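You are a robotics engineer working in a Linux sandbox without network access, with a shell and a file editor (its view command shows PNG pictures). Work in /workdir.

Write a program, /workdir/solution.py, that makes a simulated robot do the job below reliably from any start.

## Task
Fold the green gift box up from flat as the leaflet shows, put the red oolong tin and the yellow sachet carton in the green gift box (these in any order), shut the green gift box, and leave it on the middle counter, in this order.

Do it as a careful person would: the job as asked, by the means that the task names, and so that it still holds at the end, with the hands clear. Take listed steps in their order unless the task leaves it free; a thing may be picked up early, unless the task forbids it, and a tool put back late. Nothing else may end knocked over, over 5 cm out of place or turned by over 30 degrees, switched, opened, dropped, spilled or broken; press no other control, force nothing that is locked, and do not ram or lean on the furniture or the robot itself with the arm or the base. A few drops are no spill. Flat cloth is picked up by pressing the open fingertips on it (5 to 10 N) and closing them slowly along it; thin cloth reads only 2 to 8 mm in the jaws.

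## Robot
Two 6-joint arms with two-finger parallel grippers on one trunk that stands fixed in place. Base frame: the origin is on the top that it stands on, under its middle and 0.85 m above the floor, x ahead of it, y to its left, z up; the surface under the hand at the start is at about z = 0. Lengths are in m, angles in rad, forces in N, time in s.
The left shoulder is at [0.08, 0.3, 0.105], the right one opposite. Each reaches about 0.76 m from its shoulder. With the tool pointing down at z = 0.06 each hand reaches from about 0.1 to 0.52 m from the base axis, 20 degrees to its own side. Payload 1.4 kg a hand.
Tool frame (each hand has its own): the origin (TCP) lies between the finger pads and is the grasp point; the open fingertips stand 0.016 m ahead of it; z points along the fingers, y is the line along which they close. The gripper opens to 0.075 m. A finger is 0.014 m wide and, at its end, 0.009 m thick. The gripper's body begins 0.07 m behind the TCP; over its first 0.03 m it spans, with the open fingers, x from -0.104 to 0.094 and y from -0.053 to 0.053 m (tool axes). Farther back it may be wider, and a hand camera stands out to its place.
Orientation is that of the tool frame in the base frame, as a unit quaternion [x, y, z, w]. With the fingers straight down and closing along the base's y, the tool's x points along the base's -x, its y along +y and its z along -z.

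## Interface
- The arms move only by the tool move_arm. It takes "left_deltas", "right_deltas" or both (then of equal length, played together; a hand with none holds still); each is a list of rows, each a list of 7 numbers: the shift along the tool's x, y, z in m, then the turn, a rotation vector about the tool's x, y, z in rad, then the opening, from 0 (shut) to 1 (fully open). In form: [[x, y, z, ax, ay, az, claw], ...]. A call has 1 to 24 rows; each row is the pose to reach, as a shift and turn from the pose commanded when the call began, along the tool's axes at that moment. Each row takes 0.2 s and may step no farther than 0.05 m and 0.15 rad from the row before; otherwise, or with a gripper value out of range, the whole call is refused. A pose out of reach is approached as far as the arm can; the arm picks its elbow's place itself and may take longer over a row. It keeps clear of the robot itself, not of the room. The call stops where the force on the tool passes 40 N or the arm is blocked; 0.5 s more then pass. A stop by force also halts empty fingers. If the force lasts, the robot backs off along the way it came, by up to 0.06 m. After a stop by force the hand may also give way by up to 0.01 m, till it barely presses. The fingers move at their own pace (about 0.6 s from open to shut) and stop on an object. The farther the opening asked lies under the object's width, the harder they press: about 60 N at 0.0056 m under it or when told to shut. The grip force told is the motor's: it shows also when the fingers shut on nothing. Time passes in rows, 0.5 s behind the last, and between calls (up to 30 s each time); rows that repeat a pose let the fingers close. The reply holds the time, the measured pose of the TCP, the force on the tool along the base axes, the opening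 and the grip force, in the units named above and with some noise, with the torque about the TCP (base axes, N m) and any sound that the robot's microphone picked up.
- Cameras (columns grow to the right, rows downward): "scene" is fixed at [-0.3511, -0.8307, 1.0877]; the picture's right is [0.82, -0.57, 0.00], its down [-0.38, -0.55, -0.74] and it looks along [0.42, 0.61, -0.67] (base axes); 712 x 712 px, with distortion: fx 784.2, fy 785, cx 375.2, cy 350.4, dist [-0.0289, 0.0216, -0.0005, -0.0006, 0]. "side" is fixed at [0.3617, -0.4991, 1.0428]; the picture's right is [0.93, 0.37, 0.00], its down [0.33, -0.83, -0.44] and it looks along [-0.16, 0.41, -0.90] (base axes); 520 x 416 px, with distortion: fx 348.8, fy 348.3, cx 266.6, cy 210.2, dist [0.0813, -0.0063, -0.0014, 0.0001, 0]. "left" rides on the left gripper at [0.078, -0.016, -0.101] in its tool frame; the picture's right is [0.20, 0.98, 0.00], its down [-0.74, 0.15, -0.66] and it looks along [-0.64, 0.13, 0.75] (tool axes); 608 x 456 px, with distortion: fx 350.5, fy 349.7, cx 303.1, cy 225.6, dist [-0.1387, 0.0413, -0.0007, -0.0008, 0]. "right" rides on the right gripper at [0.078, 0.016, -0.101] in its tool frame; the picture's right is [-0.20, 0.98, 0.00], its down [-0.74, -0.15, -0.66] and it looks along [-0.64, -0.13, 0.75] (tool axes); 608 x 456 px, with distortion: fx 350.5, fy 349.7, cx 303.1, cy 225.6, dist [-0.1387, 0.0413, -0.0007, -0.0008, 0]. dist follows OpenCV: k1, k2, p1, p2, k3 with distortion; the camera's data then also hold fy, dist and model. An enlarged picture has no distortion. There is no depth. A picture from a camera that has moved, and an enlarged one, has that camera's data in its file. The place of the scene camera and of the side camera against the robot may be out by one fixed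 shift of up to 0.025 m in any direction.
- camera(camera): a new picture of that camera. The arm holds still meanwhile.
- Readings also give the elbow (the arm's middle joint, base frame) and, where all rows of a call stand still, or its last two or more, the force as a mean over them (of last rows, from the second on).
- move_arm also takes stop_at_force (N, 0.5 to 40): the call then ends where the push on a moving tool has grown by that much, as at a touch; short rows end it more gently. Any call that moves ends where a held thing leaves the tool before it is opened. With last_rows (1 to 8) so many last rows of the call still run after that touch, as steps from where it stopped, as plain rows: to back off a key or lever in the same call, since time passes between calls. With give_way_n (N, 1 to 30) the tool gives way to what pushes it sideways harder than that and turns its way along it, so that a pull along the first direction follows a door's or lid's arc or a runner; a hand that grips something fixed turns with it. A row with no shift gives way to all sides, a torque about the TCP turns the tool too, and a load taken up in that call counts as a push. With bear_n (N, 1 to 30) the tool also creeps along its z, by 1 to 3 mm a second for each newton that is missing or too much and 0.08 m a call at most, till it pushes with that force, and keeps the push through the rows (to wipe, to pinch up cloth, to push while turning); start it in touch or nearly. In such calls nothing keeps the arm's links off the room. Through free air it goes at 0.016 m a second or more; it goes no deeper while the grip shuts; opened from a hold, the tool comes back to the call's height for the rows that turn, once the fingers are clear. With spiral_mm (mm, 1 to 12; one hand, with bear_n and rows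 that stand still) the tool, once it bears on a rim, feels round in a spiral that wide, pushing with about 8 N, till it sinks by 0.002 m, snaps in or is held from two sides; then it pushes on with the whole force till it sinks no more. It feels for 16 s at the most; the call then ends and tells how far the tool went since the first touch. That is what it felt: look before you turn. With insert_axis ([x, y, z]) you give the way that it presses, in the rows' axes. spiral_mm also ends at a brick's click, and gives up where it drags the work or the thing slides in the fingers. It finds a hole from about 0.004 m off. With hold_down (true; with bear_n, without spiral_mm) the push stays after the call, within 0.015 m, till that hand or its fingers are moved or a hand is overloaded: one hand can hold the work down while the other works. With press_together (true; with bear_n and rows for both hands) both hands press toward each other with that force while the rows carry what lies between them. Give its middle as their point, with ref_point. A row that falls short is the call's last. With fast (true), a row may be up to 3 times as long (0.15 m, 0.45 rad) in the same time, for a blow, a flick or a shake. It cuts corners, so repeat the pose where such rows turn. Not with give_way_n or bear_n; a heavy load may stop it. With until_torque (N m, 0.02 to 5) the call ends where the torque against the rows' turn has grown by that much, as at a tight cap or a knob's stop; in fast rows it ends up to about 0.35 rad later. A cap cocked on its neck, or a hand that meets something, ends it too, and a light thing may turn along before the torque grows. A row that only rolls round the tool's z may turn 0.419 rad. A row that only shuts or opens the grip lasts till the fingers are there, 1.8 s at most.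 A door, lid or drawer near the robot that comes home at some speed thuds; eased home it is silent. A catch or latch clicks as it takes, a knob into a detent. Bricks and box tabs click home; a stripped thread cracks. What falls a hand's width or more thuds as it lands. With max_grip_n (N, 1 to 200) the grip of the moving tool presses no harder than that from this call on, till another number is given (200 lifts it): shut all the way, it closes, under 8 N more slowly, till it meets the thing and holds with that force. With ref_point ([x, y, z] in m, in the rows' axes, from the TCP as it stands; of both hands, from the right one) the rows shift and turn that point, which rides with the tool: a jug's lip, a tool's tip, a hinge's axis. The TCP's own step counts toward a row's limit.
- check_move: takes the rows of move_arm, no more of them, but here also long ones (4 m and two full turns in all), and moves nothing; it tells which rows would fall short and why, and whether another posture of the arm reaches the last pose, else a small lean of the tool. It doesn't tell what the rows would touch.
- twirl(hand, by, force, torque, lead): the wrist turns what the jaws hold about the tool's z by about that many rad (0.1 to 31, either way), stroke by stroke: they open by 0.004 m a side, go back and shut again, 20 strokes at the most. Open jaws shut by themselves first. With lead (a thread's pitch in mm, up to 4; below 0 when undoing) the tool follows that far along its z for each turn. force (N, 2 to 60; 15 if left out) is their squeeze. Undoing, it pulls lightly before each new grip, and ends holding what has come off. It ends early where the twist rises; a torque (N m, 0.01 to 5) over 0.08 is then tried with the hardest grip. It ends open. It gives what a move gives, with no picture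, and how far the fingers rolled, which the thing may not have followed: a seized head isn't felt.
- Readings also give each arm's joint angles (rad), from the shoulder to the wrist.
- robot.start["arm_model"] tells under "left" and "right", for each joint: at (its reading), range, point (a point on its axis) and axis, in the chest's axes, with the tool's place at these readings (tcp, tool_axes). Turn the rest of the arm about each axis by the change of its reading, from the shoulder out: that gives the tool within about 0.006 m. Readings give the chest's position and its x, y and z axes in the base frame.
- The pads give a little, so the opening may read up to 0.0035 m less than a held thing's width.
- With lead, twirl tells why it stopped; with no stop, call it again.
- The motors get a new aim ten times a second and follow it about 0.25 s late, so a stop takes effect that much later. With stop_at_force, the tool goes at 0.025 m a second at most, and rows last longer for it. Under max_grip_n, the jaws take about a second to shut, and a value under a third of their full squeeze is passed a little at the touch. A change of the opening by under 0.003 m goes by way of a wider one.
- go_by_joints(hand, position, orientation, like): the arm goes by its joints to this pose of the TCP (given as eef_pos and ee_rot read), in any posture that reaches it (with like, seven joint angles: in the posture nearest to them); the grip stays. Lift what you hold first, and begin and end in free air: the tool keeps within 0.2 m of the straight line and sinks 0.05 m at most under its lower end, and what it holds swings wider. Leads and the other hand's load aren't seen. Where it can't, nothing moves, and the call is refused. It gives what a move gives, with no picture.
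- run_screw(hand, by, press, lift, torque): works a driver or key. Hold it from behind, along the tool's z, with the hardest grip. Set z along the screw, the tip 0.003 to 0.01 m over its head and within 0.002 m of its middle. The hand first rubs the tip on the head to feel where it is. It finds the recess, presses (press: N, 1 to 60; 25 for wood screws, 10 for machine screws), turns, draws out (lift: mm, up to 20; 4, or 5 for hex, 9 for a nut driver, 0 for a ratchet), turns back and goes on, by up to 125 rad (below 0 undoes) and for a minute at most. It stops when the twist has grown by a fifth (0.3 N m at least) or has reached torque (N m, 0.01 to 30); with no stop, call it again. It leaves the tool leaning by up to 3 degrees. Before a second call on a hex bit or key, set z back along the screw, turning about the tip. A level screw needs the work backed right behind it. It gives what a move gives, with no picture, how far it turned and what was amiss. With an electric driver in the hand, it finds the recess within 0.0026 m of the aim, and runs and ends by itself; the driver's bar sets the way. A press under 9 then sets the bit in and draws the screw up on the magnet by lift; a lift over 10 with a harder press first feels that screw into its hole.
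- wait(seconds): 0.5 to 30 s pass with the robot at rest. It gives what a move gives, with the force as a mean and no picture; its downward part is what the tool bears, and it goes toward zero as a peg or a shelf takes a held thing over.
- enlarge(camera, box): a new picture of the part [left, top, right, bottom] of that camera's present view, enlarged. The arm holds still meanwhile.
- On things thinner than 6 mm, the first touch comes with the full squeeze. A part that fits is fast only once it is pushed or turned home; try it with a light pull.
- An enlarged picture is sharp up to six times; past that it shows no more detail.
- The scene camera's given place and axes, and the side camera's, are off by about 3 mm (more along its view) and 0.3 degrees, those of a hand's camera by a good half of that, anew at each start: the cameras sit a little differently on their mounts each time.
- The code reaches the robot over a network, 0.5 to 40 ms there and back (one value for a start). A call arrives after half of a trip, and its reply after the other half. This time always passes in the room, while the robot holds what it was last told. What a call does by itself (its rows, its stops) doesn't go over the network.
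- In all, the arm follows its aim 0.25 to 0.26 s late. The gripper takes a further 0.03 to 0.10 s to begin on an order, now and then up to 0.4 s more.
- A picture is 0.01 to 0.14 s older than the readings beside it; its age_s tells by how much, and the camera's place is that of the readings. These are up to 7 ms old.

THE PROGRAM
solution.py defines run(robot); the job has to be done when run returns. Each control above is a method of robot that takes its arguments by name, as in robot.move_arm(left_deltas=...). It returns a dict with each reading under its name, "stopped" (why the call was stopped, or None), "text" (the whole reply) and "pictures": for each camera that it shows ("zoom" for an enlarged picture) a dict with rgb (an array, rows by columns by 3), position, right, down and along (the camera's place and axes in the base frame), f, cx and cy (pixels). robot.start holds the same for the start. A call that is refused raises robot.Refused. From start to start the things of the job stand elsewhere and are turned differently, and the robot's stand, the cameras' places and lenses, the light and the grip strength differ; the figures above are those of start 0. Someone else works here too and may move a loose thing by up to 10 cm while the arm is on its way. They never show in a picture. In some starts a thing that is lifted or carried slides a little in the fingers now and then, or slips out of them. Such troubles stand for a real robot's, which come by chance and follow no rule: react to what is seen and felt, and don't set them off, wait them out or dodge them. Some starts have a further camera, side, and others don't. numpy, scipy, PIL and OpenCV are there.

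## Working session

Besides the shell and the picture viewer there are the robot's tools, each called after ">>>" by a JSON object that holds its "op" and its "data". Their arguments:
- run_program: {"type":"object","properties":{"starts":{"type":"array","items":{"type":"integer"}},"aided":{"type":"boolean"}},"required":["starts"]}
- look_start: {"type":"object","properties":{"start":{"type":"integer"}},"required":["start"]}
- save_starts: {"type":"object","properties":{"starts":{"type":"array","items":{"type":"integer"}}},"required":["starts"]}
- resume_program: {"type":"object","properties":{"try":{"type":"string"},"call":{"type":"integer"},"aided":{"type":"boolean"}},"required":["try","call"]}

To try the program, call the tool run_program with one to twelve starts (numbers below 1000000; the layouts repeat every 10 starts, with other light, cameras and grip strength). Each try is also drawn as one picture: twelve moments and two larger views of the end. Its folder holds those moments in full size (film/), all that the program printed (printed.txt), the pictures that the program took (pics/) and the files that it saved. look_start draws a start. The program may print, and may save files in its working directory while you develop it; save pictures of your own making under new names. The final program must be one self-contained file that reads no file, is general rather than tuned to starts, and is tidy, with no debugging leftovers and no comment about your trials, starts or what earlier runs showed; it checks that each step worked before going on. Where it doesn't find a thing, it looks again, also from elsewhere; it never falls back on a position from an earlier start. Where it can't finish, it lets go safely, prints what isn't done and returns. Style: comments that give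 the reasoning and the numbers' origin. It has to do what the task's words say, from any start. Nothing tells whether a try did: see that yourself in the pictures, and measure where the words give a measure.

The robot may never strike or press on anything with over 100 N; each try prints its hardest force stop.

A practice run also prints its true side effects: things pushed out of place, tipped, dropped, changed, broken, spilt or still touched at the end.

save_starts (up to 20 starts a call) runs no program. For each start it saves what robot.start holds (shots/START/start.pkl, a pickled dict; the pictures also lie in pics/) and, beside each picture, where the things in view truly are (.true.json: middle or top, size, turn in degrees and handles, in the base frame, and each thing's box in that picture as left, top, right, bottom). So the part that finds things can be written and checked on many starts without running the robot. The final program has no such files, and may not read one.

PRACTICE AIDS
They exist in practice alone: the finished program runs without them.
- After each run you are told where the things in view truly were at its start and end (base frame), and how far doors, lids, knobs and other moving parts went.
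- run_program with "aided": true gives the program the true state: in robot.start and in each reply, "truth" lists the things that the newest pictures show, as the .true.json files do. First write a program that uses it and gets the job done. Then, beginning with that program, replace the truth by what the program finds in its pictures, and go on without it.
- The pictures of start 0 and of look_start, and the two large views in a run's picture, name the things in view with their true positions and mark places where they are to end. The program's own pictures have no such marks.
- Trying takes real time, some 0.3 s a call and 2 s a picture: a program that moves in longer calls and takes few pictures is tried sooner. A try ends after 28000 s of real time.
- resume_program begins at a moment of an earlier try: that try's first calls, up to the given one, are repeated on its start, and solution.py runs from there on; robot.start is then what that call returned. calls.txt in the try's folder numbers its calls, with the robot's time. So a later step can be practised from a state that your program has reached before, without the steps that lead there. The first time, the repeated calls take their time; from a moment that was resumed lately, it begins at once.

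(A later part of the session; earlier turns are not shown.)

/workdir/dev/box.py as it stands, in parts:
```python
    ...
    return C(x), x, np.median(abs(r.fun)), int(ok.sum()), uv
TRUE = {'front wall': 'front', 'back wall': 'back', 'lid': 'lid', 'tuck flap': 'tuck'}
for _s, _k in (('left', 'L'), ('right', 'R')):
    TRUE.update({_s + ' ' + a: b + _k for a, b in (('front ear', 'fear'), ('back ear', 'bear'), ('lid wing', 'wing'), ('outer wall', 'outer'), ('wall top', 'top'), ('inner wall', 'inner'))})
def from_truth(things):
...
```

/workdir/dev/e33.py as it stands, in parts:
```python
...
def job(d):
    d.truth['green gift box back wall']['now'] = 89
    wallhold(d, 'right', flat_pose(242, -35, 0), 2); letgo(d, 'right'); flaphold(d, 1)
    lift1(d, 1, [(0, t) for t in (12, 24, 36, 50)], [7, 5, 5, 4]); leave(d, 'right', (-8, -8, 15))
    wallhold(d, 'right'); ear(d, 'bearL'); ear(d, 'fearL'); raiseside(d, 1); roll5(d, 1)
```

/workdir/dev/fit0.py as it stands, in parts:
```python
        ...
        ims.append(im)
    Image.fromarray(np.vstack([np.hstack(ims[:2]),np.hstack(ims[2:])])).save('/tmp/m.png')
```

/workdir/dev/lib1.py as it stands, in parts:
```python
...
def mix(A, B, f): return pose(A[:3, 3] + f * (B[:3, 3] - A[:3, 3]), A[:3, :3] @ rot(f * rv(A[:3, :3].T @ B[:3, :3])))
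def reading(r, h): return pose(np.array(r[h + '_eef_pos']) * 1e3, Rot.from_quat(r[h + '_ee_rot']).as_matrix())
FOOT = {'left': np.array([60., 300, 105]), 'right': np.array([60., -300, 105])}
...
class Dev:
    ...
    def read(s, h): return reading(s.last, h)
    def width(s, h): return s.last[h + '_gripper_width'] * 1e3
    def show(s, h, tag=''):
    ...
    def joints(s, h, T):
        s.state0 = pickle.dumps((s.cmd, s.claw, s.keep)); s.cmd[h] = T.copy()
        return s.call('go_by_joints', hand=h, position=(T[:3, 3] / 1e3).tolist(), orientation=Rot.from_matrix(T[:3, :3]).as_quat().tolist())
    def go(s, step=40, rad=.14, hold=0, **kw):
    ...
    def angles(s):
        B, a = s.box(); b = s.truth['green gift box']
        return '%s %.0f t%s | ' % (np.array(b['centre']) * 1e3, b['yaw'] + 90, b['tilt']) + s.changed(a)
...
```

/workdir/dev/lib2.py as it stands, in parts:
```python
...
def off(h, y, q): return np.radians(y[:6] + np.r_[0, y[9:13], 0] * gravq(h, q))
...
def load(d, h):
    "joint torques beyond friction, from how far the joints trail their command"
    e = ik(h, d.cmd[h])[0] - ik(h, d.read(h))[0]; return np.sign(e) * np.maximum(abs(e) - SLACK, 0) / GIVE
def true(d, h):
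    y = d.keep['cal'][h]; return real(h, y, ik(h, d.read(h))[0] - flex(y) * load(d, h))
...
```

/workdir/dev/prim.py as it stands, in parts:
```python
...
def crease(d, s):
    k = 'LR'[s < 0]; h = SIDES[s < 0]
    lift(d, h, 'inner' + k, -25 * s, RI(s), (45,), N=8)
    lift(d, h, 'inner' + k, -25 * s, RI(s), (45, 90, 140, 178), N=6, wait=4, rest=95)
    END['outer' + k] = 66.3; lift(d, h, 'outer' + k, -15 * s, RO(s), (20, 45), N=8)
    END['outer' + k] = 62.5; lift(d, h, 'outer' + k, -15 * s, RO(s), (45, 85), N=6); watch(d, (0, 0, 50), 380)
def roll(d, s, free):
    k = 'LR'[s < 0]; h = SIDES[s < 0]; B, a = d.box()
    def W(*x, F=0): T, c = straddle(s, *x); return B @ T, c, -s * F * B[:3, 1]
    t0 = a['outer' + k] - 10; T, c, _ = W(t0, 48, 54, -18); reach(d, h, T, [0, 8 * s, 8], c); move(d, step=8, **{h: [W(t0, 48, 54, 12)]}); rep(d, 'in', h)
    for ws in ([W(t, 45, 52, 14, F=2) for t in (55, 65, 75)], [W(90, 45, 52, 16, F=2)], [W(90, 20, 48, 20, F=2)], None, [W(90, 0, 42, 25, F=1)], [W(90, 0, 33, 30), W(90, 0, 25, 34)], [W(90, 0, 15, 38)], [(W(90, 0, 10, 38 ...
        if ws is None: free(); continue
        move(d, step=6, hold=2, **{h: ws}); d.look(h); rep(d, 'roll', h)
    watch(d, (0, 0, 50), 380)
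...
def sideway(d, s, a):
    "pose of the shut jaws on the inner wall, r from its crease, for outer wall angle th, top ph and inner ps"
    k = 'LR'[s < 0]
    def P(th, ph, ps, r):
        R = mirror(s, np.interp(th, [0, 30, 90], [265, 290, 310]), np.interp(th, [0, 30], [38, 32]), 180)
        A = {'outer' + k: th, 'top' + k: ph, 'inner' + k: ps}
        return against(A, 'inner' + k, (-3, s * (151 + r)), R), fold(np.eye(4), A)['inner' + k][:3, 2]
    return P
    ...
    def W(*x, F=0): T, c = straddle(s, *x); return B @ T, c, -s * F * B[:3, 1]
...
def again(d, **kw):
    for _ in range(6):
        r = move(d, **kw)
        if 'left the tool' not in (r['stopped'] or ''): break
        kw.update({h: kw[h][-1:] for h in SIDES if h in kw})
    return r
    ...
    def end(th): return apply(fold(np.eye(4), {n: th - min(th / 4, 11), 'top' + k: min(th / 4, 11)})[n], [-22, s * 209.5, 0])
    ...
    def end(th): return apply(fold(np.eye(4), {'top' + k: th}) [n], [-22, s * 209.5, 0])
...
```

```bash
mkdir -p /workdir/src; cd /workdir/src; cat > a_geometry.py <<'E'
"""Folds the green gift box, packs the red tin and the yellow carton, and shuts the box.

Lengths are in mm, forces in N, angles in degrees (joint angles in rad); poses are 4 x 4 matrices.

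The program keeps a model of the box (its pose and sixteen creases) and fits it to pictures after
every step. The same fit calibrates the cameras and the arms, whose readings alone are several
degrees off. What the model shows decides the next step, so a step that failed is done again.
"""
import itertools
import re

import cv2
import numpy as np
from scipy.spatial.transform import Rotation


class Trouble(Exception):
    """A step did not go as meant: let go, look, and decide anew."""


# ---------------------------------------------------------------------------------- geometry

X, Y, Z = np.eye(3)
NIL = np.zeros(3)
HANDS = ('left', 'right')
SIGN = {'left': 1, 'right': -1}
OTHER = {'left': 'right', 'right': 'left'}
norm = np.linalg.norm


def unit(v):
    return np.asarray(v, float) / norm(v)


def heading(azimuth):
    return np.array([np.cos(np.radians(azimuth)), np.sin(np.radians(azimuth)), 0])


def bearing(v):
    return np.degrees(np.arctan2(v[1], v[0]))


def wrap(angle):
    return (angle + 180) % 360 - 180


def spin(vector):
    """Rotation matrix of a rotation vector in degrees."""
    return cv2.Rodrigues(np.radians(np.asarray(vector, float)))[0]


def turn(axis, angle):
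    return spin(unit(axis) * angle)


def rotvec(R):
    return np.degrees(cv2.Rodrigues(np.ascontiguousarray(R))[0][:, 0])


def pose(p=NIL, R=np.eye(3)):
    T = np.eye(4)
    T[:3, :3], T[:3, 3] = R, p
    return T


def up(z):
    return pose([0, 0, z])


def flat(x, y, yaw):
    return pose([x, y, 0], turn(Z, yaw))


def about(point, vector):
    R = spin(vector)
    return pose(point - R @ point, R)


def inv(T):
    return pose(-T[:3, :3].T @ T[:3, 3], T[:3, :3].T)


def apply(T, points):
    return np.asarray(points, float) @ T[:3, :3].T + T[:3, 3]


def mix(A, B, share):
    """The pose that share of the way from A to B."""
    return pose(A[:3, 3] + share * (B[:3, 3] - A[:3, 3]), A[:3, :3] @ spin(share * rotvec(A[:3, :3].T @ B[:3, :3])))


def gap(A, B):
    """Distance and angle between two poses."""
    return norm(A[:3, 3] - B[:3, 3]), norm(rotvec(A[:3, :3].T @ B[:3, :3]))


def blend(x, table):
    """Row of a table, interpolated at x in its first column."""
    columns = np.array(table, float).T
    return [np.interp(x, columns[0], column) for column in columns[1:]]


# ---------------------------------------------------------------------------------- the box
# The box's frame lies under the middle of its floor: x (called u) towards the lid, y (v) to the
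# left. Panels are outlined where they lie in the flat blank; sizes are measured from pictures of it.
# A crease reads 0 when flat and 90 when the box is finished.

CARD = 3.0
HALF_DEPTH, HALF_WIDTH, HEIGHT = 51.4, 83.3, 61.1
LID_FOOT, LID_END, TUCK_END = 112.5, 212.1, 266.0
EAR_FOOT, WING_FOOT = 80.0, 72.3
OUTER_END, TOP_END, INNER_END = 144.3, 151.0, 209.5
LETTER = {1: 'L', -1: 'R'}


def _panels():
    """name: (parent, a point on the crease, outline)"""
    def both(half):
        return half + [(u, -v) for u, v in half[::-1]]

    def strip(u0, u1, v):
        return both([(u0, v), (u1, v)])

    notch = [(11 * np.cos(a) - LID_FOOT, 11 * np.sin(a)) for a in np.radians([15, 45, 70, 90])]
    tuck = [(LID_END, 67), (246, 67), (253.7, 65.5), (260.1, 61.1), (264.5, 54.7), (TUCK_END, 47)]
    ear = [(54.5, EAR_FOOT), (54.5, 123), (58.5, 127.3), (93.5, 127.3), (108, 103), (109.7, EAR_FOOT)]
    wing = [(114, WING_FOOT), (118, 87), (127, 100), (140, 112), (155.5, 122.5), (185.5, 122.5), (204, WING_FOOT)]
    outer = [(-52, HALF_WIDTH), (-52, OUTER_END), (52, OUTER_END), (52, HALF_WIDTH)]
    top = [(-48.5, OUTER_END), (-48.5, TOP_END), (48.5, TOP_END), (48.5, OUTER_END)]
    inner = [(-48.2, TOP_END), (-45, INNER_END), (-10, INNER_END), (-8, 212.5), (8, 212.5), (10, INNER_END),
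             (45, INNER_END), (48.2, TOP_END)]
    panels = {'floor': (None, None, strip(-HALF_DEPTH, HALF_DEPTH, HALF_WIDTH)),
              'front': ('floor', (-HALF_DEPTH, 0), both(notch + [(-LID_FOOT, EAR_FOOT), (-HALF_DEPTH, EAR_FOOT)])),
              'back': ('floor', (HALF_DEPTH, 0), strip(HALF_DEPTH, LID_FOOT, EAR_FOOT)),
              'lid': ('back', (LID_FOOT, 0), strip(LID_FOOT, LID_END, WING_FOOT)),
              'tuck': ('lid', (LID_END, 0), both(tuck))}
    for s, k in LETTER.items():
        for name, parent, v, outline in (('front ear', 'front', EAR_FOOT, [(-u, v) for u, v in ear]),
                                         ('back ear', 'back', EAR_FOOT, ear), ('wing', 'lid', WING_FOOT, wing),
                                         ('outer', 'floor', HALF_WIDTH, outer), ('top', 'outer' + k, OUTER_END, top),
                                         ('inner', 'top' + k, TOP_END, inner)):
            panels[name + k] = (parent, (0, s * v), [(u, s * w) for u, w in outline])
    return panels


PANELS = _panels()
NAMES = list(PANELS)
CREASES = NAMES[1:]


def _hinge(name):
    """A point on the crease (at mid-thickness), its axis, and the way from it to the panel's free end."""
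    point = np.array([*PANELS[name][1], CARD / 2])
    out = np.sign([point[0], point[1], 0])
    return point, np.cross(out, Z), out


def _twist(point, axis):
    A = np.zeros((4, 4))
    A[:3, :3] = np.cross(np.eye(3), axis)
    A[:3, 3] = np.cross(point, axis)
    return A


def _hangs_on(panel, crease):
    return panel is not None and (panel == crease or _hangs_on(PANELS[panel][0], crease))


HINGE = {name: _hinge(name) for name in CREASES}
TWIST = {name: _twist(*HINGE[name][:2]) for name in CREASES}
HANGS_ON = np.array([[_hangs_on(panel, crease) for crease in CREASES] for panel in NAMES])


def fold(angles, box=np.eye(4)):
    """Pose of every panel. Creases not named are flat; angles may be arrays, for many boxes at once."""
    poses = {'floor': box}
    for name in CREASES:
        a, A = np.radians(angles.get(name, 0))[..., None, None], TWIST[name]
        poses[name] = poses[PANELS[name][0]] @ (np.eye(4) + np.sin(a) * A + (1 - np.cos(a)) * (A @ A))
    return poses


def _map():
    """Which panel lies where in the blank, four cells to the mm, with 80 mm of margin."""
    cells = np.full((620 * 4, 560 * 4), 255, np.uint8)
    for i, name in enumerate(NAMES):
        corners = (np.array(PANELS[name][2]) + [200, 310]) * 4 - .5
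        cv2.fillPoly(cells, [np.round(corners * 16).astype(np.int32)], i, shift=4)
    return cells


PANEL_MAP = _map()
OUTSIDE = np.array([cv2.distanceTransform((PANEL_MAP[2::4, 2::4] != i).astype(np.uint8), cv2.DIST_L2, 5)
                    for i in range(len(NAMES))])


def lookup(cells, u, v, per_mm=1):
    rows = np.clip((v + 310) * per_mm, 0, cells.shape[0] - 1).astype(int)
    return cells[rows, np.clip((u + 200) * per_mm, 0, cells.shape[1] - 1).astype(int)]


def cast(poses, eye, rays, names=NAMES):
    """What each ray meets first: distance, panel number (-1: none), and whether it is a face, not a cut edge."""
    far, who, face = np.full(len(rays), np.inf), np.full(len(rays), -1), np.zeros(len(rays), bool)
    for name in names:
        i, start, way = NAMES.index(name), apply(inv(poses[name]), eye), rays @ poses[name][:3, :3]
        for z, out in ((CARD, 1), (0, -1)):
            t = (z - start[2]) / np.where(abs(way[:, 2]) < 1e-9, 1e-9, way[:, 2])
            near = np.flatnonzero((t > 0) & (t < far))
            near = near[lookup(PANEL_MAP, start[0] + t[near] * way[near, 0], start[1] + t[near] * way[near, 1], 4) == i]
            far[near], who[near], face[near] = t[near], i, (start[2] - z) * out > 0
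    return far, who, face


RIM_STEP = 3.0


def _rims():
    """Points along the cut edges: panel number, place, and the way out of the panel."""
    rows = []
    for i, name in enumerate(NAMES):
        outline = np.array(PANELS[name][2], float)
        for a, b in zip(outline, np.roll(outline, -1, 0)):
            count = int(norm(b - a) / RIM_STEP) - 1
            for share in (np.arange(count) + 1) / (count + 1):
                p, along = a + share * (b - a), unit(b - a)
                for out in ([-along[1], along[0]], [along[1], -along[0]]):
                    if lookup(PANEL_MAP, *(p + .8 * np.array(out)), 4) == 255:
                        rows.append([i, *p, CARD / 2, *out, 0])
    rows = np.array(rows)
    return rows[:, 0].astype(int), rows[:, 1:4], rows[:, 4:]


RIM_PANEL, RIM_POINT, RIM_OUT = _rims()


def _hull(name):
    """Sixteen corners round the panel, for drawing it."""
    corners = list(cv2.convexHull(np.float32(PANELS[name][2]))[:, 0])
    while len(corners) < 16:
        i = int(np.argmax([norm(corners[k] - corners[k - 1]) for k in range(len(corners))]))
        corners.insert(i, (corners[i] + corners[i - 1]) / 2)
    return np.c_[corners, np.full(16, CARD / 2), np.ones(16)]


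HULL = {name: _hull(name) for name in NAMES}


def outlines(poses, names=NAMES):
    """Corners of these panels in the room: boxes x panels x corners x 3."""
    parts = [HULL[name] @ np.swapaxes(poses[name].reshape(-1, 4, 4), 1, 2) for name in names]
    return np.stack(np.broadcast_arrays(*parts), 1)[..., :3]


E
cat > b_arm.py <<'E'
# ---------------------------------------------------------------------------------- the arms
# Link lengths and ranges are those of robot.start["arm_model"], with the right arm's sense of turning.

FOOT = {'left': np.array([60., 300, 105]), 'right': np.array([60., -300, 105])}
UPPER_ARM, FOREARM, ELBOW_BEND, WRIST = 264., 252.3, .2403, 74.
HAND = np.array([43.9, 0, 166.4])
LOW = np.array([-2.58, -1.5359, .0349, -1.5359, -1.5359, -2.0595])
HIGH = np.array([2.58, 2.0595, 3.0543, 1.5359, 1.5359, 2.0595])
TIP = np.array([0, 0, 16.])

# How far each joint trails its command by friction (rad), and how far it gives way beyond that
# (rad per N m): from the joint readings in free air and while pressing on the counter.
SLACK = np.radians([.35, .2, .35, 1.35, .52, .48])
GIVE = 1 / np.array([200, 400, 280, 14, 15, 10.])

# What is calibrated for an arm, as (expected value, spread): six joint offsets, the sag of joints
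# 2 to 5 in degrees per N m, shift and tilt of its foot, shift and turn of its camera.
ARM_GUESS = np.array([0, 0, .7, 0, 0, 0] + [.07, .05, .7, .7] + [0, 0, 0, -.1, -.6] + [-1.4, .6, -1.3, 0, 0, 0])
ARM_SPREAD = np.array([1, 1, 1, 3, 3, 3] + [.05, .05, .3, .3] + [12, 6, 4, .3, .5] + [1.5, 1.5, 1.5, .2, .2, .2])


def swivel(axis, angle):
    """Rotation matrices about a coordinate axis (0, 1, 2), for an angle or an array of them, in rad."""
    R = np.zeros(np.shape(angle) + (3, 3))
    i, j = (axis + 1) % 3, (axis + 2) % 3
    R[..., axis, axis], R[..., j, i], R[..., i, j] = 1, np.sin(angle), -np.sin(angle)
    R[..., i, i] = R[..., j, j] = np.cos(angle)
    return R


def links(hand, q):
    """Shoulder, elbow, wrist and hand joint, and the frames of the foot, the wrist and the tool."""
    q = np.asarray(q).T
    base = swivel(2, q[0])
    shoulder = FOOT[hand] + 20 * base[..., 0]
    elbow = shoulder + UPPER_ARM * (base @ swivel(1, q[1]))[..., 2]
    wrist = elbow + FOREARM * (base @ swivel(1, q[1] + q[2] - ELBOW_BEND))[..., 2]
    pitched = base @ swivel(1, q[1] + q[2] + q[3])
    return shoulder, elbow, wrist, wrist + WRIST * pitched[..., 2], base, pitched, pitched @ swivel(0, q[4]) @ swivel(2, q[5])


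def forward(hand, q):
    *_, knuckle, _, _, R = links(hand, q)
    return pose(knuckle + R @ HAND, R)


def inverse(hand, T):
    """Joint angles for a tool pose, and how far (rad) they are from the nearest limit."""
    R = T[:3, :3]
    knuckle = T[:3, 3] - R @ HAND - FOOT[hand]
    base = np.arctan2(knuckle[1], knuckle[0])
    M = swivel(2, -base) @ R
    pitch = np.arctan2(M[0, 2], M[2, 2]) % (2 * np.pi)
    r, z = np.hypot(*knuckle[:2]) - 20 - WRIST * np.sin(pitch), knuckle[2] - WRIST * np.cos(pitch)
    stretch = (r * r + z * z - UPPER_ARM ** 2 - FOREARM ** 2) / (2 * UPPER_ARM * FOREARM)
    bend = np.arccos(np.clip(stretch, -1, 1))
    lean = np.arctan2(r, z) - np.arctan2(FOREARM * np.sin(bend), UPPER_ARM + FOREARM * np.cos(bend))
    q = np.array([base, lean, bend + ELBOW_BEND, pitch - lean - bend - ELBOW_BEND,
                  -np.arcsin(np.clip(M[1, 2], -1, 1)), np.arctan2(M[1, 0], M[1, 1])])
    return q, min(np.min(q - LOW), np.min(HIGH - q), (.97 - stretch) * 4)


def torques(hand, q, force=NIL):
    """Joint torques (N m) of the links' own weight, and those that exert a force with the fingertips."""
    shoulder, elbow, wrist, knuckle, base, pitched, R = links(hand, q)
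    axes = np.array([Z, base[:, 1], base[:, 1], base[:, 1], pitched[:, 0], R[:, 2]])
    joints = np.array([FOOT[hand], shoulder, elbow, wrist, knuckle, knuckle])
    centres = np.array([(shoulder + elbow) / 2, (elbow + wrist) / 2, (wrist + knuckle) / 2, knuckle, knuckle + 70 * R[:, 2]])
    carried = np.triu(np.ones((6, 6)))[:, 1:] * [1.2, 1., .5, .4, .8] * 9.81    # rough link masses in kg
    moment = carried @ centres - carried.sum(1)[:, None] * joints
    weight = moment[:, 0] * axes[:, 1] - moment[:, 1] * axes[:, 0]
    return weight / 1e3, np.sum(axes * ((knuckle + R @ (HAND + TIP) - joints) @ np.cross(np.eye(3), force)), 1) / 1e3


def flex(calibration):
    return np.radians(np.r_[0, calibration[6:10], 0])


def offsets(hand, calibration, q):
    """True joint angles less those read."""
    return np.radians(calibration[:6]) + flex(calibration) * torques(hand, q)[0]


def footing(hand, calibration):
    return pose(calibration[10:13]) @ about(FOOT[hand], [*calibration[13:15], 0])


def true_tool(hand, calibration, q):
    return footing(hand, calibration) @ forward(hand, q + offsets(hand, calibration, q))


def aimed(azimuth, tilt, camera, side=1):
    """Tool orientation: upright with its camera towards one azimuth, then tilted so that the fingers
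    point towards another. side = -1 mirrors it."""
    x = heading(side * camera)
    return turn(np.cross(heading(side * azimuth), Z), tilt) @ np.c_[x, np.cross(-Z, x), -Z]


def at(point, R, anchor=TIP):
    """The tool pose that brings a point of the tool (the middle of the fingertips) to this point."""
    return pose(np.asarray(point, float) - R @ anchor, R)


def _hand_balls():
    """Balls (x, y, z, radius) that fill a finger, a blade that widens away from the camera, and the hand."""
    finger = [(x, r, 16 - behind, r + 1)
              for behind, r, width, count in ((4, 4, 3, 2), (13, 4, 8, 2), (24, 4.5, 19, 3), (37, 7, 30, 3),
                                              (52, 9, 45, 4), (68, 11, 77, 5))
              for x in np.linspace(-width, 7 - r, count)]
    palm = [(x, y, -79, 15) for x in np.linspace(-90, -4, 5) for y in (-35, -12, 12, 35)]
    palm += [(-44, 0, -112, 34), (-44, 0, -140, 34), (80, 0, -114, 30), (15, 0, -115, 16), (42, 0, -115, 16)]
    return np.array(finger, float), np.array(palm, float)


FINGER, PALM = _hand_balls()
RADII = np.r_[FINGER[:, 3], FINGER[:, 3], PALM[:, 3], 35, 44, 62, [38] * 10, [48] * 2]
IN_FINGERS, IN_HAND = 2 * len(FINGER), 2 * len(FINGER) + len(PALM)
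POST = np.array([[16., 0, 60], [-116, 0, 400]])    # the rod of the robot's head, between the arms


def fingers(width):
    one = FINGER[:, :3] + [0, width / 2, 0]
    return np.r_[one, one * [1, -1, 1]]


def balls(hand, q, width):
    """Middles of the balls that stand for hand and arm (see RADII), for each row of joint angles."""
    q = np.atleast_2d(q)
    shoulder, elbow, wrist, knuckle, base, pitched, R = links(hand, q)
    shares = np.linspace(.2, 1, 5)
    arm = [knuckle, knuckle - 62 * pitched[..., 0], wrist + base @ swivel(1, q[:, 1] + q[:, 2]) @ [14, 0, 4]]
    arm += [wrist + f * (elbow - wrist) for f in shares] + [elbow + f * (shoulder - elbow) for f in shares]
    arm += [0 * shoulder + FOOT[hand] - z * Z for z in (35, 70)]
    own = np.r_[fingers(width), PALM[:, :3]] + HAND
    return np.concatenate([knuckle[:, None] + own @ np.swapaxes(R, 1, 2), np.stack(arm, 1)], 1)


E
cat > c_vision.py <<'E'
# ---------------------------------------------------------------------------------- seeing

ITEMS = {'tin': np.array([88., 52, 17]), 'carton': np.array([94., 55, 17])}    # measured from pictures
LEAFLET_LEAN = .445    # it leans back by 24 degrees
CELL = 3               # pixels to a cell of the coarse maps

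# Where each part lies in the estimated state: the box (shift, tilt, yaw), its creases, the fixed
# cameras (shift, turn) and the arms' calibrations.
SLOT = {'box': slice(0, 6), 'creases': slice(6, 22), 'scene': slice(22, 28), 'side': slice(28, 34),
        'left': slice(34, 55), 'right': slice(55, 76)}
STATE = 76


def tint_of(rgb):
    """The camera's colour cast, from the pale surfaces that fill most of a picture."""
    pixels = rgb[::4, ::4].reshape(-1, 3) + 1.
    bright, dull = pixels.max(1), pixels.min(1)
    pale = pixels[(bright < 245) & (dull > 50) & (dull > .7 * bright)]
    return np.median(pale / pale.mean(1, keepdims=True), 0) if len(pale) > 200 else np.ones(3)


class View:
    """One picture, freed of distortion and colour cast, with maps of the colours that matter."""

    def __init__(self, picture, source, tint, robot_balls, reading=None, joints=None):
        self.source, self.joints = source, joints
        self.focal = np.array([picture['f'], picture.get('fy', picture['f'])])
        self.centre = np.array([picture['cx'], picture['cy']])
        axes = Rotation.from_matrix(np.c_[picture['right'], picture['down'], picture['along']]).as_matrix()
        self.given = pose(np.array(picture['position']) * 1e3, axes)
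        self.mount = None if reading is None else inv(reading) @ self.given
        self.size = np.array(picture['rgb'].shape[1::-1])
        lens = np.array([[self.focal[0], 0, self.centre[0]], [0, self.focal[1], self.centre[1]], [0, 0, 1]])
        maps = cv2.initUndistortRectifyMap(lens, np.array(picture.get('dist', [0] * 5), float), None, lens,
                                           tuple(map(int, self.size)), cv2.CV_32FC1)
        self.rgb = cv2.remap(np.ascontiguousarray(picture['rgb']), *maps, cv2.INTER_LINEAR, borderMode=cv2.BORDER_REPLICATE)
        r, g, b = cv2.split(cv2.GaussianBlur(np.float32(self.rgb), (0, 0), .7) / np.float32(tint) + 4)
        # Ratios of the channels hold in sun and shade alike; half-way up each ramp lies between
        # the thing's colour and the counter's grey or the cut edges' tan.
        over_red, over_blue = np.log(g / r), np.log(g / b)
        self.chroma = g - r
        self.colour = {'box': np.clip(np.minimum(over_red, 1.6 * over_blue) / .24, 0, 1),
                       'tin': np.clip((-over_red - np.maximum(over_blue, 0) - .05) / .25, 0, 1),
                       'carton': np.clip(np.minimum(over_blue + over_red - .1, 2 * (.5 + over_red)) / .3, 0, 1)}
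        self.robot_balls = robot_balls
        self.pose = self.given
        self.hidden = self.weight = None

    def pixels(self, points):
        local = apply(inv(self.pose), points)
        return local[..., :2] / np.maximum(local[..., 2:], 8) * self.focal + self.centre

    def rays(self, pixels):
        rays = np.c_[(pixels - self.centre) / self.focal, np.ones(len(pixels))] @ self.pose[:3, :3].T
        return rays / norm(rays, axis=1, keepdims=True)

    def sample(self, image, pixels, outside=0):
        at_ = np.float32(pixels).reshape(-1, 2)
        at_ = np.pad(at_, ((0, -len(at_) % 256 + 256), (0, 0))).reshape(-1, 256, 2)
        values = cv2.remap(image, at_, None, cv2.INTER_LINEAR, borderValue=outside)
        return values.ravel()[:pixels.size // 2].reshape(pixels.shape[:-1])

    def shrunk(self, image):
        w, h = self.size // CELL
        return cv2.resize(image[:h * CELL, :w * CELL], (int(w), int(h)), interpolation=cv2.INTER_AREA)

    def mask_robot(self):
        self.hidden = np.zeros(self.size[::-1], np.float32)
        depth = apply(inv(self.pose), self.robot_balls[:, :3])[:, 2]
        for centre, z, r in zip(self.pixels(self.robot_balls[:, :3]), depth, self.robot_balls[:, 3]):
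            if z > r + 15 and abs(centre).max() < 3000:
                slant = np.hypot(1, norm((centre - self.centre) / self.focal))
                cv2.circle(self.hidden, tuple(map(int, centre)), int((1.1 * r + 3) * self.focal[0] / z * slant), 1, -1)

    def scale(self, point):
        """mm to a pixel at that point."""
        return max(norm(point - self.pose[:3, 3]), 150) / self.focal[0]

    def draw(self, shapes, canvas=None):
        """Yields the coarse silhouette of each set of convex polygons."""
        empty = np.zeros(self.size[::-1] // CELL, np.float32) if canvas is None else canvas
        for polygons in np.int32(np.clip(((self.pixels(shapes) + .5) / CELL - .5) * 4, -30000, 30000)):
            canvas = empty.copy()
            for polygon in polygons:
                cv2.fillConvexPoly(canvas, polygon, 1, shift=2)
            yield canvas

    def overlap(self, shapes, weight, canvas=None):
        """For each set of polygons, the weight that it covers, in mm2."""
        area = (CELL * self.scale(shapes[0].reshape(-1, 3).mean(0))) ** 2
        return area * np.array([drawn.ravel() @ weight.ravel() for drawn in self.draw(shapes, canvas)])

    def evidence(self, thing, doubt=0):
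        """+1 where the picture has the thing's colour, -1 where it has not, 0 behind the robot."""
        colour = self.colour[thing]
        return self.shrunk(colour * (1 - doubt) - (1 - colour) * (1 - self.hidden))


def grid(*axes):
    return np.array(list(itertools.product(*axes)), float)


def climb(merit, start, steps, reach=2):
    """Coarse-to-fine search on a grid round the best point so far."""
    best = np.array(start, float)
    for step in steps:
        options = best + grid(*[range(-reach, reach + 1)] * len(best)) * step
        best = options[np.argmax(merit(options))]
    return best


def flats(options, z=0):
    """Poses on the counter from rows of x, y and yaw."""
    T = np.tile(up(z), (len(options), 1, 1))
    T[:, :3, :3], T[:, :2, 3] = swivel(2, np.radians(options[:, 2])), options[:, :2]
    return T


class World:
    """What is known of the box, the items, the leaflet, the cameras and the arms: a Kalman filter."""

    def __init__(self):
        self.state = np.r_[np.zeros(34), ARM_GUESS, ARM_GUESS]
        fixed = [14] * 3 + [.35] * 3    # as the task states for the fixed cameras
        self.covariance = np.diag(np.r_[np.ones(22), fixed, fixed, ARM_SPREAD, ARM_SPREAD] ** 2)
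        self.items = {}        # name: pose of its middle, for those on the counter
        self.leaflet = None    # x of its foot, and the y of its two ends
        self.agreement = 0.

    @property
    def box(self):
        x = self.state
        return pose(x[:3], spin([x[3], x[4], 0]) @ turn(Z, x[5]))

    @property
    def angles(self):
        return dict(zip(CREASES, self.state[SLOT['creases']]))

    def calibration(self, hand):
        return self.state[SLOT[hand]]

    def spread(self, crease):
        i = 6 + CREASES.index(crease)
        return self.covariance[i, i] ** .5

    def expect(self, box=None, angles=()):
        if box is not None:
            self.state[:6] = [*box[:2, 3], 0, 0, 0, bearing(box[:3, 0])]
        for name, angle in dict(angles).items():
            self.state[6 + CREASES.index(name)] = angle

    def forget(self, box_spread, crease_spreads):
        """The box may have moved: start it afresh, level on the counter, and keep the calibration."""
        self.state[2:5] = 0
        self.covariance[:22], self.covariance[:, :22] = 0, 0
        self.covariance[:22, :22] = np.diag(np.r_[box_spread, crease_spreads] ** 2.)

    def camera(self, view, state, wobble=np.zeros(6)):
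        """True pose of a view's camera; wobble is what the calibration leaves unexplained in it."""
        part = state[SLOT[view.source]]
        if view.mount is None:
            return pose(view.given[:3, 3] + part[:3] + wobble[:3], spin(part[3:] + wobble[3:]) @ view.given[:3, :3])
        tool = true_tool(view.source, part, view.joints)
        return pose(wobble[:3]) @ about(tool[:3, 3], wobble[3:]) @ tool @ view.mount @ pose(
            view.mount[:3, :3].T @ part[15:18], spin(part[18:]))

    def prepare(self, view, wobble=np.zeros(6)):
        view.pose = self.camera(view, self.state, wobble)
        view.mask_robot()
        view.hidden = np.maximum(view.hidden, np.maximum(view.colour['tin'], view.colour['carton'] ** 4))
        doubt = np.zeros_like(view.hidden)
        if self.leaflet is not None:    # its pictures are green too
            foot, right, left = self.leaflet
            sheet = [[foot + LEAFLET_LEAN * z, y, z] for z, ys in ((0, (right, left)), (265, (left, right)))
                     for y in np.linspace(*ys, 8)]
            cv2.fillConvexPoly(doubt, np.int32(np.clip(view.pixels(sheet), -9000, 9000)), .6)
        view.weight = view.evidence('box', doubt)

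    # Coarse searches by silhouette: they bring the model within reach of the fit to edges.

    def place(self, views, steps, start=None):
        """Shifts and turns the box on the counter to where its silhouette fits best."""
        local = outlines(fold(self.angles))[0]
        start = self.state[[0, 1, 5]] if start is None else start

        def merit(options):
            T = flats(options)
            shapes = np.einsum('kij,pcj->kpci', T[:, :3, :3], local) + T[:, None, None, :3, 3]
            return sum(view.overlap(shapes, view.weight) for view in views) - 3 * norm(options - start, axis=1)

        best = climb(merit, start, steps)
        self.state[[0, 1, 5]] = best
        return merit(best[None])[0]

    def aim(self, view):
        """The wobble that turns a hand camera's picture onto the box, before that arm is calibrated."""
        shapes, placed = outlines(fold(self.angles, self.box)), view.pose
        pivot = true_tool(view.source, self.calibration(view.source), view.joints)[:3, 3]

        def merit(options):
            turned = [apply(about(placed[:3, 3], -placed[:3, :3] @ option), shapes[0]) for option in options]
            return view.overlap(np.array(turned), view.weight) - 10 * norm(options, axis=1)

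        vector = placed[:3, :3] @ climb(merit, NIL, (4, 1.5))
        return np.r_[apply(about(placed[:3, 3], vector), pivot) - pivot, vector]

    def scan(self, views, creases, expected):
        """Tries one crease, or two together, through their range: the faces must lie on green, and
        the cut edges, which show a panel even in front of another one, must not."""
        step = 2 if len(creases) == 1 else 6
        options = grid(*[np.arange(-24, 161, step) if len(creases) == 1 else np.arange(-6, 127, step)] * len(creases))
        moving = HANGS_ON[:, [CREASES.index(name) for name in creases]].any(1)
        still = [name for name, moves in zip(NAMES, moving) if not moves]
        poses = fold({**self.angles, **dict(zip(creases, options.T))}, self.box)
        shapes = outlines(poses, [name for name in NAMES if name not in still])
        rim = np.flatnonzero(moving[RIM_PANEL])[::len(creases) ** 2]
        frames = np.stack([poses[NAMES[i]] for i in RIM_PANEL[rim]], 1)
        points = np.einsum('knij,nj->kni', frames[..., :3, :3], RIM_POINT[rim]) + frames[..., :3, 3]
        outward = np.einsum('knij,nj->kni', frames[..., :3, :3], RIM_OUT[rim])
        merit = -25 * np.minimum(((options - [expected[name] for name in creases]) / 20) ** 2, 2).sum(1)
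        for view in views:
            rest = next(view.draw(outlines(poses, still)))
            merit += view.overlap(shapes, view.weight, rest)
            rays = points - view.pose[:3, 3]
            far = norm(rays, axis=2)
            rays /= far[..., None]
            pixels = view.pixels(points)
            green = view.sample(view.colour['box'], pixels, .5)
            gain = np.maximum(-np.sum(rays * outward, 2), 0) * view.sample(rest, pixels / CELL)
            gain *= (1 - green) * (1 - view.sample(view.hidden, pixels)) - green
            counts = np.nonzero(gain)
            gain[counts] *= cast(poses, view.pose[:3, 3], rays[counts], still)[0] > far[counts] - 2
            merit += 2 * CARD * RIM_STEP * len(creases) ** 2 * gain.sum(1)
        self.expect(angles=zip(creases, options[np.argmax(merit)]))

    # The fine fit.

    @staticmethod
    def edges(view, poses):
        """The rim points where this view should show a green face bordering on something else."""
        eye = view.pose[:3, 3]
        frames = np.array([poses[name] for name in NAMES])[RIM_PANEL]
        side = np.sign(np.sum((eye - frames[:, :3, 3]) * frames[:, :3, 2], 1) - CARD / 2)
        local = RIM_POINT + np.outer(side * CARD / 2, Z)
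        points = np.einsum('nij,nj->ni', frames[:, :3, :3], local) + frames[:, :3, 3]
        outward = np.einsum('nij,nj->ni', frames[:, :3, :3], RIM_OUT)
        pixels = view.pixels(points)
        along = view.pixels(points + np.cross(outward, frames[:, :3, 2])) - pixels
        normal = np.c_[-along[:, 1], along[:, 0]] / (norm(along, axis=1, keepdims=True) + 1e-9)
        normal *= np.sign(np.sum(normal * (view.pixels(points + outward) - pixels), 1))[:, None]
        keep = np.flatnonzero((pixels > 6).all(1) & (pixels < view.size - 7).all(1) & (norm(along, axis=1) > .15)
                              & (view.sample(view.hidden, pixels + 5 * normal) < .5))
        probes = np.r_[pixels[keep] - 2.5 * normal[keep], pixels[keep] + 2 * normal[keep]]
        _, who, face = (part.reshape(2, -1) for part in cast(poses, eye, view.rays(probes)))
        keep = keep[(who[0] == RIM_PANEL[keep]) & face[0] & ~face[1]]
        return RIM_PANEL[keep], local[keep], normal[keep]

    @staticmethod
    def seek(view, pixels, normal, reach):
        """How far along each normal the green ends (pixels), and whether it does so within reach."""
        steps = np.arange(-np.ceil(reach) - 4, np.ceil(reach) + 4.1, .5)
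        line = pixels[:, None] + steps[:, None] * normal[:, None]
        green, chroma = view.sample(view.colour['box'], line), view.sample(view.chroma, line)
        ends = (green[:, 3:-13] > .5) & (np.minimum(green[:, 10:-6], green[:, 13:-3]) < .5)
        strength = np.sqrt(np.maximum(chroma[:, 6:-10] - chroma[:, 10:-6], 0)) * ends * (1 - .5 * abs(steps[8:-8]) / (reach + 1))
        rows, best = np.arange(len(line)), np.argmax(strength, 1)
        near = best[:, None] + np.arange(4, 12)
        slope = np.maximum(chroma[rows[:, None], near] - chroma[rows[:, None], near + 1], 0) ** 2 + 1e-9
        return np.sum(slope * (steps[near] + .25), 1) / slope.sum(1), strength[rows, best] > 0

    def fit(self, views, prior, reaches=(7, 4.5, 3, 2, 2), wobbles=None):
        """Fits the whole state to the edges in these views, starting from the present state. Returns the
        share of the expected edges that was found."""
        size = STATE + 6 * len(views)
        loose = [[.2] * 3 + [.01] * 3 if view.mount is None else [.7] * 3 + [.25] * 3 for view in views]
        known = np.diag(np.r_[np.zeros(STATE), np.ravel(loose) ** -2.])
        known[:STATE, :STATE] = np.linalg.inv(self.covariance)
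        prior = np.r_[prior, np.zeros(size - STATE)]
        x = np.r_[self.state, np.zeros(size - STATE) if wobbles is None else np.ravel(wobbles)]
        own = [np.arange(STATE + 6 * i, STATE + 6 * i + 6) for i in range(len(views))]
        motions = [self.camera_motion(view, x, columns) for view, columns in zip(views, own)]
        for round_, reach in enumerate(reaches):
            self.state = x[:STATE]
            poses = fold(self.angles, self.box)
            for view, columns in zip(views, own):
                view.pose = self.camera(view, x, x[columns])
            if round_ % 2 == 0:
                edges = [self.edges(view, poses) for view in views]
            parts = [self.residuals(view, poses, *found, motion, reach) for view, found, motion in zip(views, edges, motions)]
            error, slopes = np.concatenate([part[0] for part in parts]), np.vstack([part[1] for part in parts])
            change = np.zeros(size)
            for _ in range(4):    # Cauchy weights; an edge point counts as good to about 1 mm
                weight = 1 / (1 + ((error + slopes @ change) / max(.6, reach / 4)) ** 2)
                information = known + (slopes.T * weight) @ slopes
                change = np.linalg.solve(information, known @ (prior - x) - (slopes.T * weight) @ error)
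            x = x + change
        self.state, self.covariance = x[:STATE], np.linalg.inv(information)[:STATE, :STATE]
        self.found = int(np.sum(abs(error + slopes @ change) < 1))
        return self.found / (sum(len(found[0]) for found in edges) + 10)

    def camera_motion(self, view, x, columns):
        """How each entry of the state shifts and turns a view's camera: 6 x entries, in mm and degrees."""
        motion, base = np.zeros((6, len(x))), self.camera(view, x, x[columns])
        for i in np.r_[np.arange(STATE)[SLOT[view.source]], columns]:
            nudged = x + .1 * (np.arange(len(x)) == i)
            moved = self.camera(view, nudged, nudged[columns])
            motion[:, i] = np.r_[moved[:3, 3] - base[:3, 3], rotvec(moved[:3, :3] @ base[:3, :3].T)] / .1
        return motion

    def residuals(self, view, poses, panels, local, normal, motion, reach):
        """Distances (mm) from the model's edges to those seen, and their slopes over the state."""
        frames = np.array([poses[name] for name in NAMES])[panels]
        points = np.einsum('nij,nj->ni', frames[:, :3, :3], local) + frames[:, :3, 3]
        shift, found = self.seek(view, view.pixels(points), normal, reach / view.scale(self.state[:3]) + .5)
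        points, normal, panels = points[found], normal[found], panels[found]
        seen = apply(inv(view.pose), points)
        across = np.c_[normal, -np.sum(normal * seen[:, :2], 1) / seen[:, 2]] @ view.pose[:3, :3].T

        def rigid(pivot):
            return np.c_[across, np.radians(np.cross(points - pivot, across))]

        slopes = -rigid(view.pose[:3, 3]) @ motion
        slopes[:, :6] = rigid(self.state[:3])
        moment = rigid(NIL)[:, 3:]
        for i, name in enumerate(CREASES):
            point, axis = apply(poses[name], HINGE[name][0]), poses[name][:3, :3] @ HINGE[name][1]
            slopes[:, 6 + i] = HANGS_ON[panels, i] * (moment @ axis + np.radians(across @ np.cross(point, axis)))
        return -shift[found] * seen[:, 2] / view.focal[0], slopes

    def update(self, views, doubtful=()):
        """Fits the box to new views. The doubtful creases are searched through their whole range; if the
        edges then agree badly, so is the box's place, and at last every crease."""
        for view in views:
            self.prepare(view)
        expected, start, covariance, best = self.angles, self.state.copy(), self.covariance, None
        for effort in range(3):
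            names = CREASES if effort == 2 else [name for name in CREASES if name in doubtful]
            self.state, self.covariance = (start if effort < 2 else best[1]).copy(), covariance.copy()
            for view in views:
                view.pose = self.camera(view, self.state)
            if effort:
                self.place(views, [[14, 14, 6], [5, 5, 2]] if effort == 1 else [[30, 30, 12], [10, 10, 4], [4, 4, 1.5]])
            for name in names:
                child = next((other for other in names if PANELS[other][0] == name and name[:3] in ('out', 'bac')
                              and other[:3] in ('top', 'lid')), None)
                if child:
                    self.scan(views, [name, child], expected)
                self.scan(views, [name], expected)
            self.forget([10, 10, .4, .5, .5, 4], [8 if name in names else 4 for name in CREASES])
            agreement = self.fit(views, np.r_[self.state[:22], start[22:]])
            if best is None or agreement > best[0] + .02:
                best = agreement, self.state, self.covariance
            if best[0] > GOOD_FIT:
                break
        self.agreement, self.state, self.covariance = best
        if self.agreement < GOOD_FIT:    # a poor fit must not spoil the calibration
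            self.state[22:], self.covariance[22:, 22:] = start[22:], covariance[22:, 22:]

    def find_blank(self, views):
        """Searches the counter in front of the robot for the flat blank."""
        for view in views:
            self.prepare(view)
        local = outlines(fold({}))[0]
        options = grid(range(0, 321, 40), range(-200, 281, 40), range(-180, 180, 20))
        T = flats(options)
        shapes = np.einsum('kij,pcj->kpci', T[:, :3, :3], local) + T[:, None, None, :3, 3]
        merit = sum(view.overlap(shapes, view.weight) for view in views)
        steps = [[12, 12, 6], [4, 4, 2]]
        self.place(views, steps, max(options[np.argsort(-merit)[:4]], key=lambda start: self.place(views, steps, start)))
        self.forget([50, 50, .05, .03, .03, 20], np.full(16, .2))
        self.agreement = self.fit(views, self.state.copy(), (20, 12, 7, 4, 3, 2, 2))

    def calibrate(self, view):
        """Takes in a hand camera's picture of the blank while that lies still."""
        state, covariance = self.state.copy(), self.covariance
        self.prepare(view)
        wobble = self.aim(view)
        self.prepare(view, wobble)
        self.agreement = self.fit([view], state, (12, 8, 5, 3, 2, 2), [wobble])
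        if self.agreement < GOOD_FIT or self.found < 50:
            self.state, self.covariance = state, covariance
            return False
        return True

    def find_leaflet(self, views):
        """The leaning plane on which the green pictures seen from several places coincide."""
        spots = grid(range(-400, 601, 6), range(15, 230, 6))
        poses, best = fold(self.angles, self.box), (0, None)
        for view in views:
            self.prepare(view)
            blank = cv2.resize(next(view.draw(outlines(poses))), tuple(map(int, view.size)))
            known = 1 - np.maximum(view.hidden, cv2.dilate(blank, np.ones((13, 13))))
            view.marks = known * view.colour['box'], known * (1 - view.colour['box'])
        for foot in range(280, 560, 4):
            points = np.c_[foot + LEAFLET_LEAN * spots[:, 1], spots]
            green, plain = np.array([[view.sample(mark, view.pixels(points)) for mark in view.marks] for view in views]).sum(0)
            votes = green * (green - 1 - plain) / (green + plain + 1)
            if np.maximum(votes, 0).sum() > best[0]:
                ys = spots[(votes > .3), 0]
                best = np.maximum(votes, 0).sum(), (foot, *np.percentile(ys, [1, 99]) + [-40, 40]) if len(ys) > 20 else None
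        self.leaflet = best[1]

    def find_item(self, views, name, near=None, height=0):
        """Pose of the tin or the carton on the counter (or, near a point, that much above it), or None."""
        half = ITEMS[name] / 2
        corners = grid((-1, 1), (-1, 1), (-1, 1)) * half
        faces = corners[[[1, 3, 7, 5], [0, 1, 3, 2], [4, 5, 7, 6], [0, 1, 5, 4], [2, 3, 7, 6]]]
        weights, blobs = [], []
        for view in views:
            view.pose = self.camera(view, self.state)
            view.mask_robot()
            weights.append(view.evidence(name))
            weights[-1] *= np.where(weights[-1] < 0, .4, 1)    # print and glare break up its colour
            spots = cv2.morphologyEx(np.uint8(weights[-1] > .3), cv2.MORPH_OPEN, np.ones((2, 2)))
            _, _, stats, middles = cv2.connectedComponentsWithStats(spots)
            for area, ray in zip(stats[1:, 4], view.rays(middles[1:] * CELL + 1)):
                point = view.pose[:3, 3] + ray * (height + 12 - view.pose[2, 3]) / min(ray[2], -.01)
                within = -50 < point[0] < 550 and abs(point[1]) < 620 if near is None else norm((point - near)[:2]) < 60
                if within:
                    blobs.append((area * (CELL * view.scale(point)) ** 2, *point[:2]))
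        if not blobs or max(blobs)[0] < 150:
            return None

        def merit(options):
            T = flats(options, height + half[2])
            shapes = np.einsum('kij,pcj->kpci', T[:, :3, :3], faces) + T[:, None, None, :3, 3]
            return sum(view.overlap(shapes, weight) for view, weight in zip(views, weights))

        options = grid(range(-30, 31, 10), range(-30, 31, 10), range(0, 180, 20)) + [*max(blobs)[1:], 0]
        best = climb(merit, options[np.argmax(merit(options))], [[4, 4, 6], [1.5, 1.5, 2]])
        return flats(best[None], height + half[2])[0] if merit(best[None])[0] > 600 else None


GOOD_FIT = .72    # share of the expected edges found, when the model is right


E
cat > ../dev/off.py <<'E'
# offline helpers for the new program
import sys,glob,pickle,json,time,os
for _f in sorted(glob.glob('/workdir/src/*.py')): exec(compile(open(_f).read(),_f,'exec'))
np.set_printoptions(precision=1,suppress=True,linewidth=200)
TRUE={'front wall':'front','back wall':'back','lid':'lid','tuck flap':'tuck'}
for _s,_k in (('left','L'),('right','R')): TRUE.update({_s+' '+a:b+_k for a,b in (('front ear','front ear'),('back ear','back ear'),('lid wing','wing'),('outer wall','outer'),('wall top','top'),('inner wall','inner'))})
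def from_truth(th):
    b=th['green gift box']; return np.array([b['centre'][0]*1e3,b['centre'][1]*1e3,b['yaw']+90]),{v:th['green gift box '+k]['now'] for k,v in TRUE.items() if 'green gift box '+k in th}
def rd(r,h): return pose(np.array(r[h+'_eef_pos'])*1e3,Rotation.from_quat(r[h+'_ee_rot']).as_matrix())
def mkview(W,r,pic,src,tint):
    qs={h:inverse(h,rd(r,h))[0] for h in HANDS}
    bl=[np.c_[apply(footing(h,W.calibration(h)),balls(h,qs[h]+offsets(h,W.calibration(h),qs[h]),r[h+'_gripper_width']*1e3)[0]),RADII] for h in HANDS]
    bl.append(np.c_[np.linspace(*POST,14),np.full(14,22)]); bl.append([[0,0,20,50]])
    return View(pic,src,tint,np.vstack(bl),*((rd(r,src),qs[src]) if src in HANDS else ()))
def shot(s):
    r=pickle.load(open('/workdir/shots/%d/start.pkl'%s,'rb')); th={}
    for f in sorted(glob.glob('/workdir/shots/%d/pics/*.true.json'%s)):
        j=json.load(open(f)); j=j if isinstance(j,list) else j.get('things',j)
        for t in j: th[t['name']]=t
    return r,th
def paint(W,v):
    im=(255*(v.rgb/255)**.7).astype(np.uint8).copy(); im[v.hidden>.5]=im[v.hidden>.5]*[.7,.7,1]
    poses=fold(W.angles,W.box); fr=np.array([poses[n] for n in NAMES])[RIM_PANEL]; P=np.einsum('nij,nj->ni',fr[:,:3,:3],RIM_POINT)+fr[:,:3,3]
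    for p in v.pixels(P):
        if abs(p).max()<3000: cv2.circle(im,tuple(map(int,p)),0,(255,0,255),-1)
    i,L,n=W.edges(v,poses); fr=np.array([poses[n] for n in NAMES])[i]
    for p in v.pixels(np.einsum('nij,nj->ni',fr[:,:3,:3],L)+fr[:,:3,3]): cv2.circle(im,tuple(map(int,p)),1,(255,0,0),-1)
    return im
def sheet(ims,cols=3,w=600,out='/tmp/m.png'):
    ims=[cv2.resize(i,(w,int(w*i.shape[0]/i.shape[1])),interpolation=cv2.INTER_AREA) for i in ims]; h=max(i.shape[0] for i in ims)
    S=np.zeros((h*-(-len(ims)//cols),w*min(cols,len(ims)),3),np.uint8)
    for j,i in enumerate(ims): S[j//cols*h:j//cols*h+i.shape[0],j%cols*w:j%cols*w+w]=i if i.ndim==3 else i[...,None]
    cv2.imwrite(out,S[...,::-1])
E
cd ../dev; cat > t.py <<'E'
exec(open('off.py').read())
for s in range(10):
    r,th=shot(s); W=World(); t=time.process_time()
    V={k:mkview(W,r,p,k,tint_of(p['rgb'])) for k,p in r['pictures'].items()}; F=[V[k] for k in ('scene','side') if k in V]
    W.find_blank(F); t1=time.process_time()-t; b,_=from_truth(th); o=''
    for n,k in (('tin','red oolong tin'),('carton','yellow sachet carton')):
        T=W.find_item(F,n); o+=' %s %s'%(n,None if T is None else np.r_[T[:2,3]-np.array(th[k]['centre'][:2])*1e3-(W.state[:2]-b[:2]),(bearing(T[:3,0])-th[k]['yaw']+90)%180-90].round())
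    W.find_leaflet(list(V.values()))
    print(s,len(F),W.state[[0,1,5]]-b,'%.2f'%W.agreement,W.found,o,W.leaflet and np.round(W.leaflet),'%.1f %.1f'%(t1,time.process_time()-t))
E
python3 t.py
```

```text
0 2 [ 5.6 21.4  0.2] 0.94 609  tin [ 2.  2. -3.] carton [-78. 154. -72.] None 2.7 3.7
1 2 [ 7.8 28.  -0.2] 0.91 542  tin [-5.  7. -6.] carton [-151.  213.   -5.] None 2.5 3.6
2 2 [19.5 -8.9 -0. ] 0.91 553  tin [ -4.  -3. -13.] carton [-82. 168.   7.] None 2.2 3.2
3 2 [ 3.5 16.6  0.4] 0.83 436  tin [-1. -1. 14.] carton [-151.  254.    7.] None 2.0 2.9
4 2 [  4.3 -10.3   0.3] 0.92 607  tin [-4.  0. -5.] carton [-102.  148.   85.] None 1.8 2.7
5 2 [ -5.5 -25.8  -0.5] 0.80 380  tin [ 2.  0. -8.] carton [-108.  255.   75.] None 1.9 2.8
6 2 [ 5.5 18.5 -0.5] 0.90 598  tin [4. 1. 5.] carton [-188.  188.  -26.] None 1.7 2.5
7 2 [ -2.8 -20.9   0.5] 0.92 463  tin [-2.  0.  2.] carton [-17. 238. -30.] None 2.2 3.1
8 2 [ 10.  -12.7  -0.4] 0.93 571  tin [ 1. -0.  1.] carton [-239.  340.  -48.] None 1.7 2.6
9 2 [15.5  3.8  0.1] 0.93 626  tin [-1.  5. -8.] carton [-223.  145.  -23.] None 2.0 3.0
```

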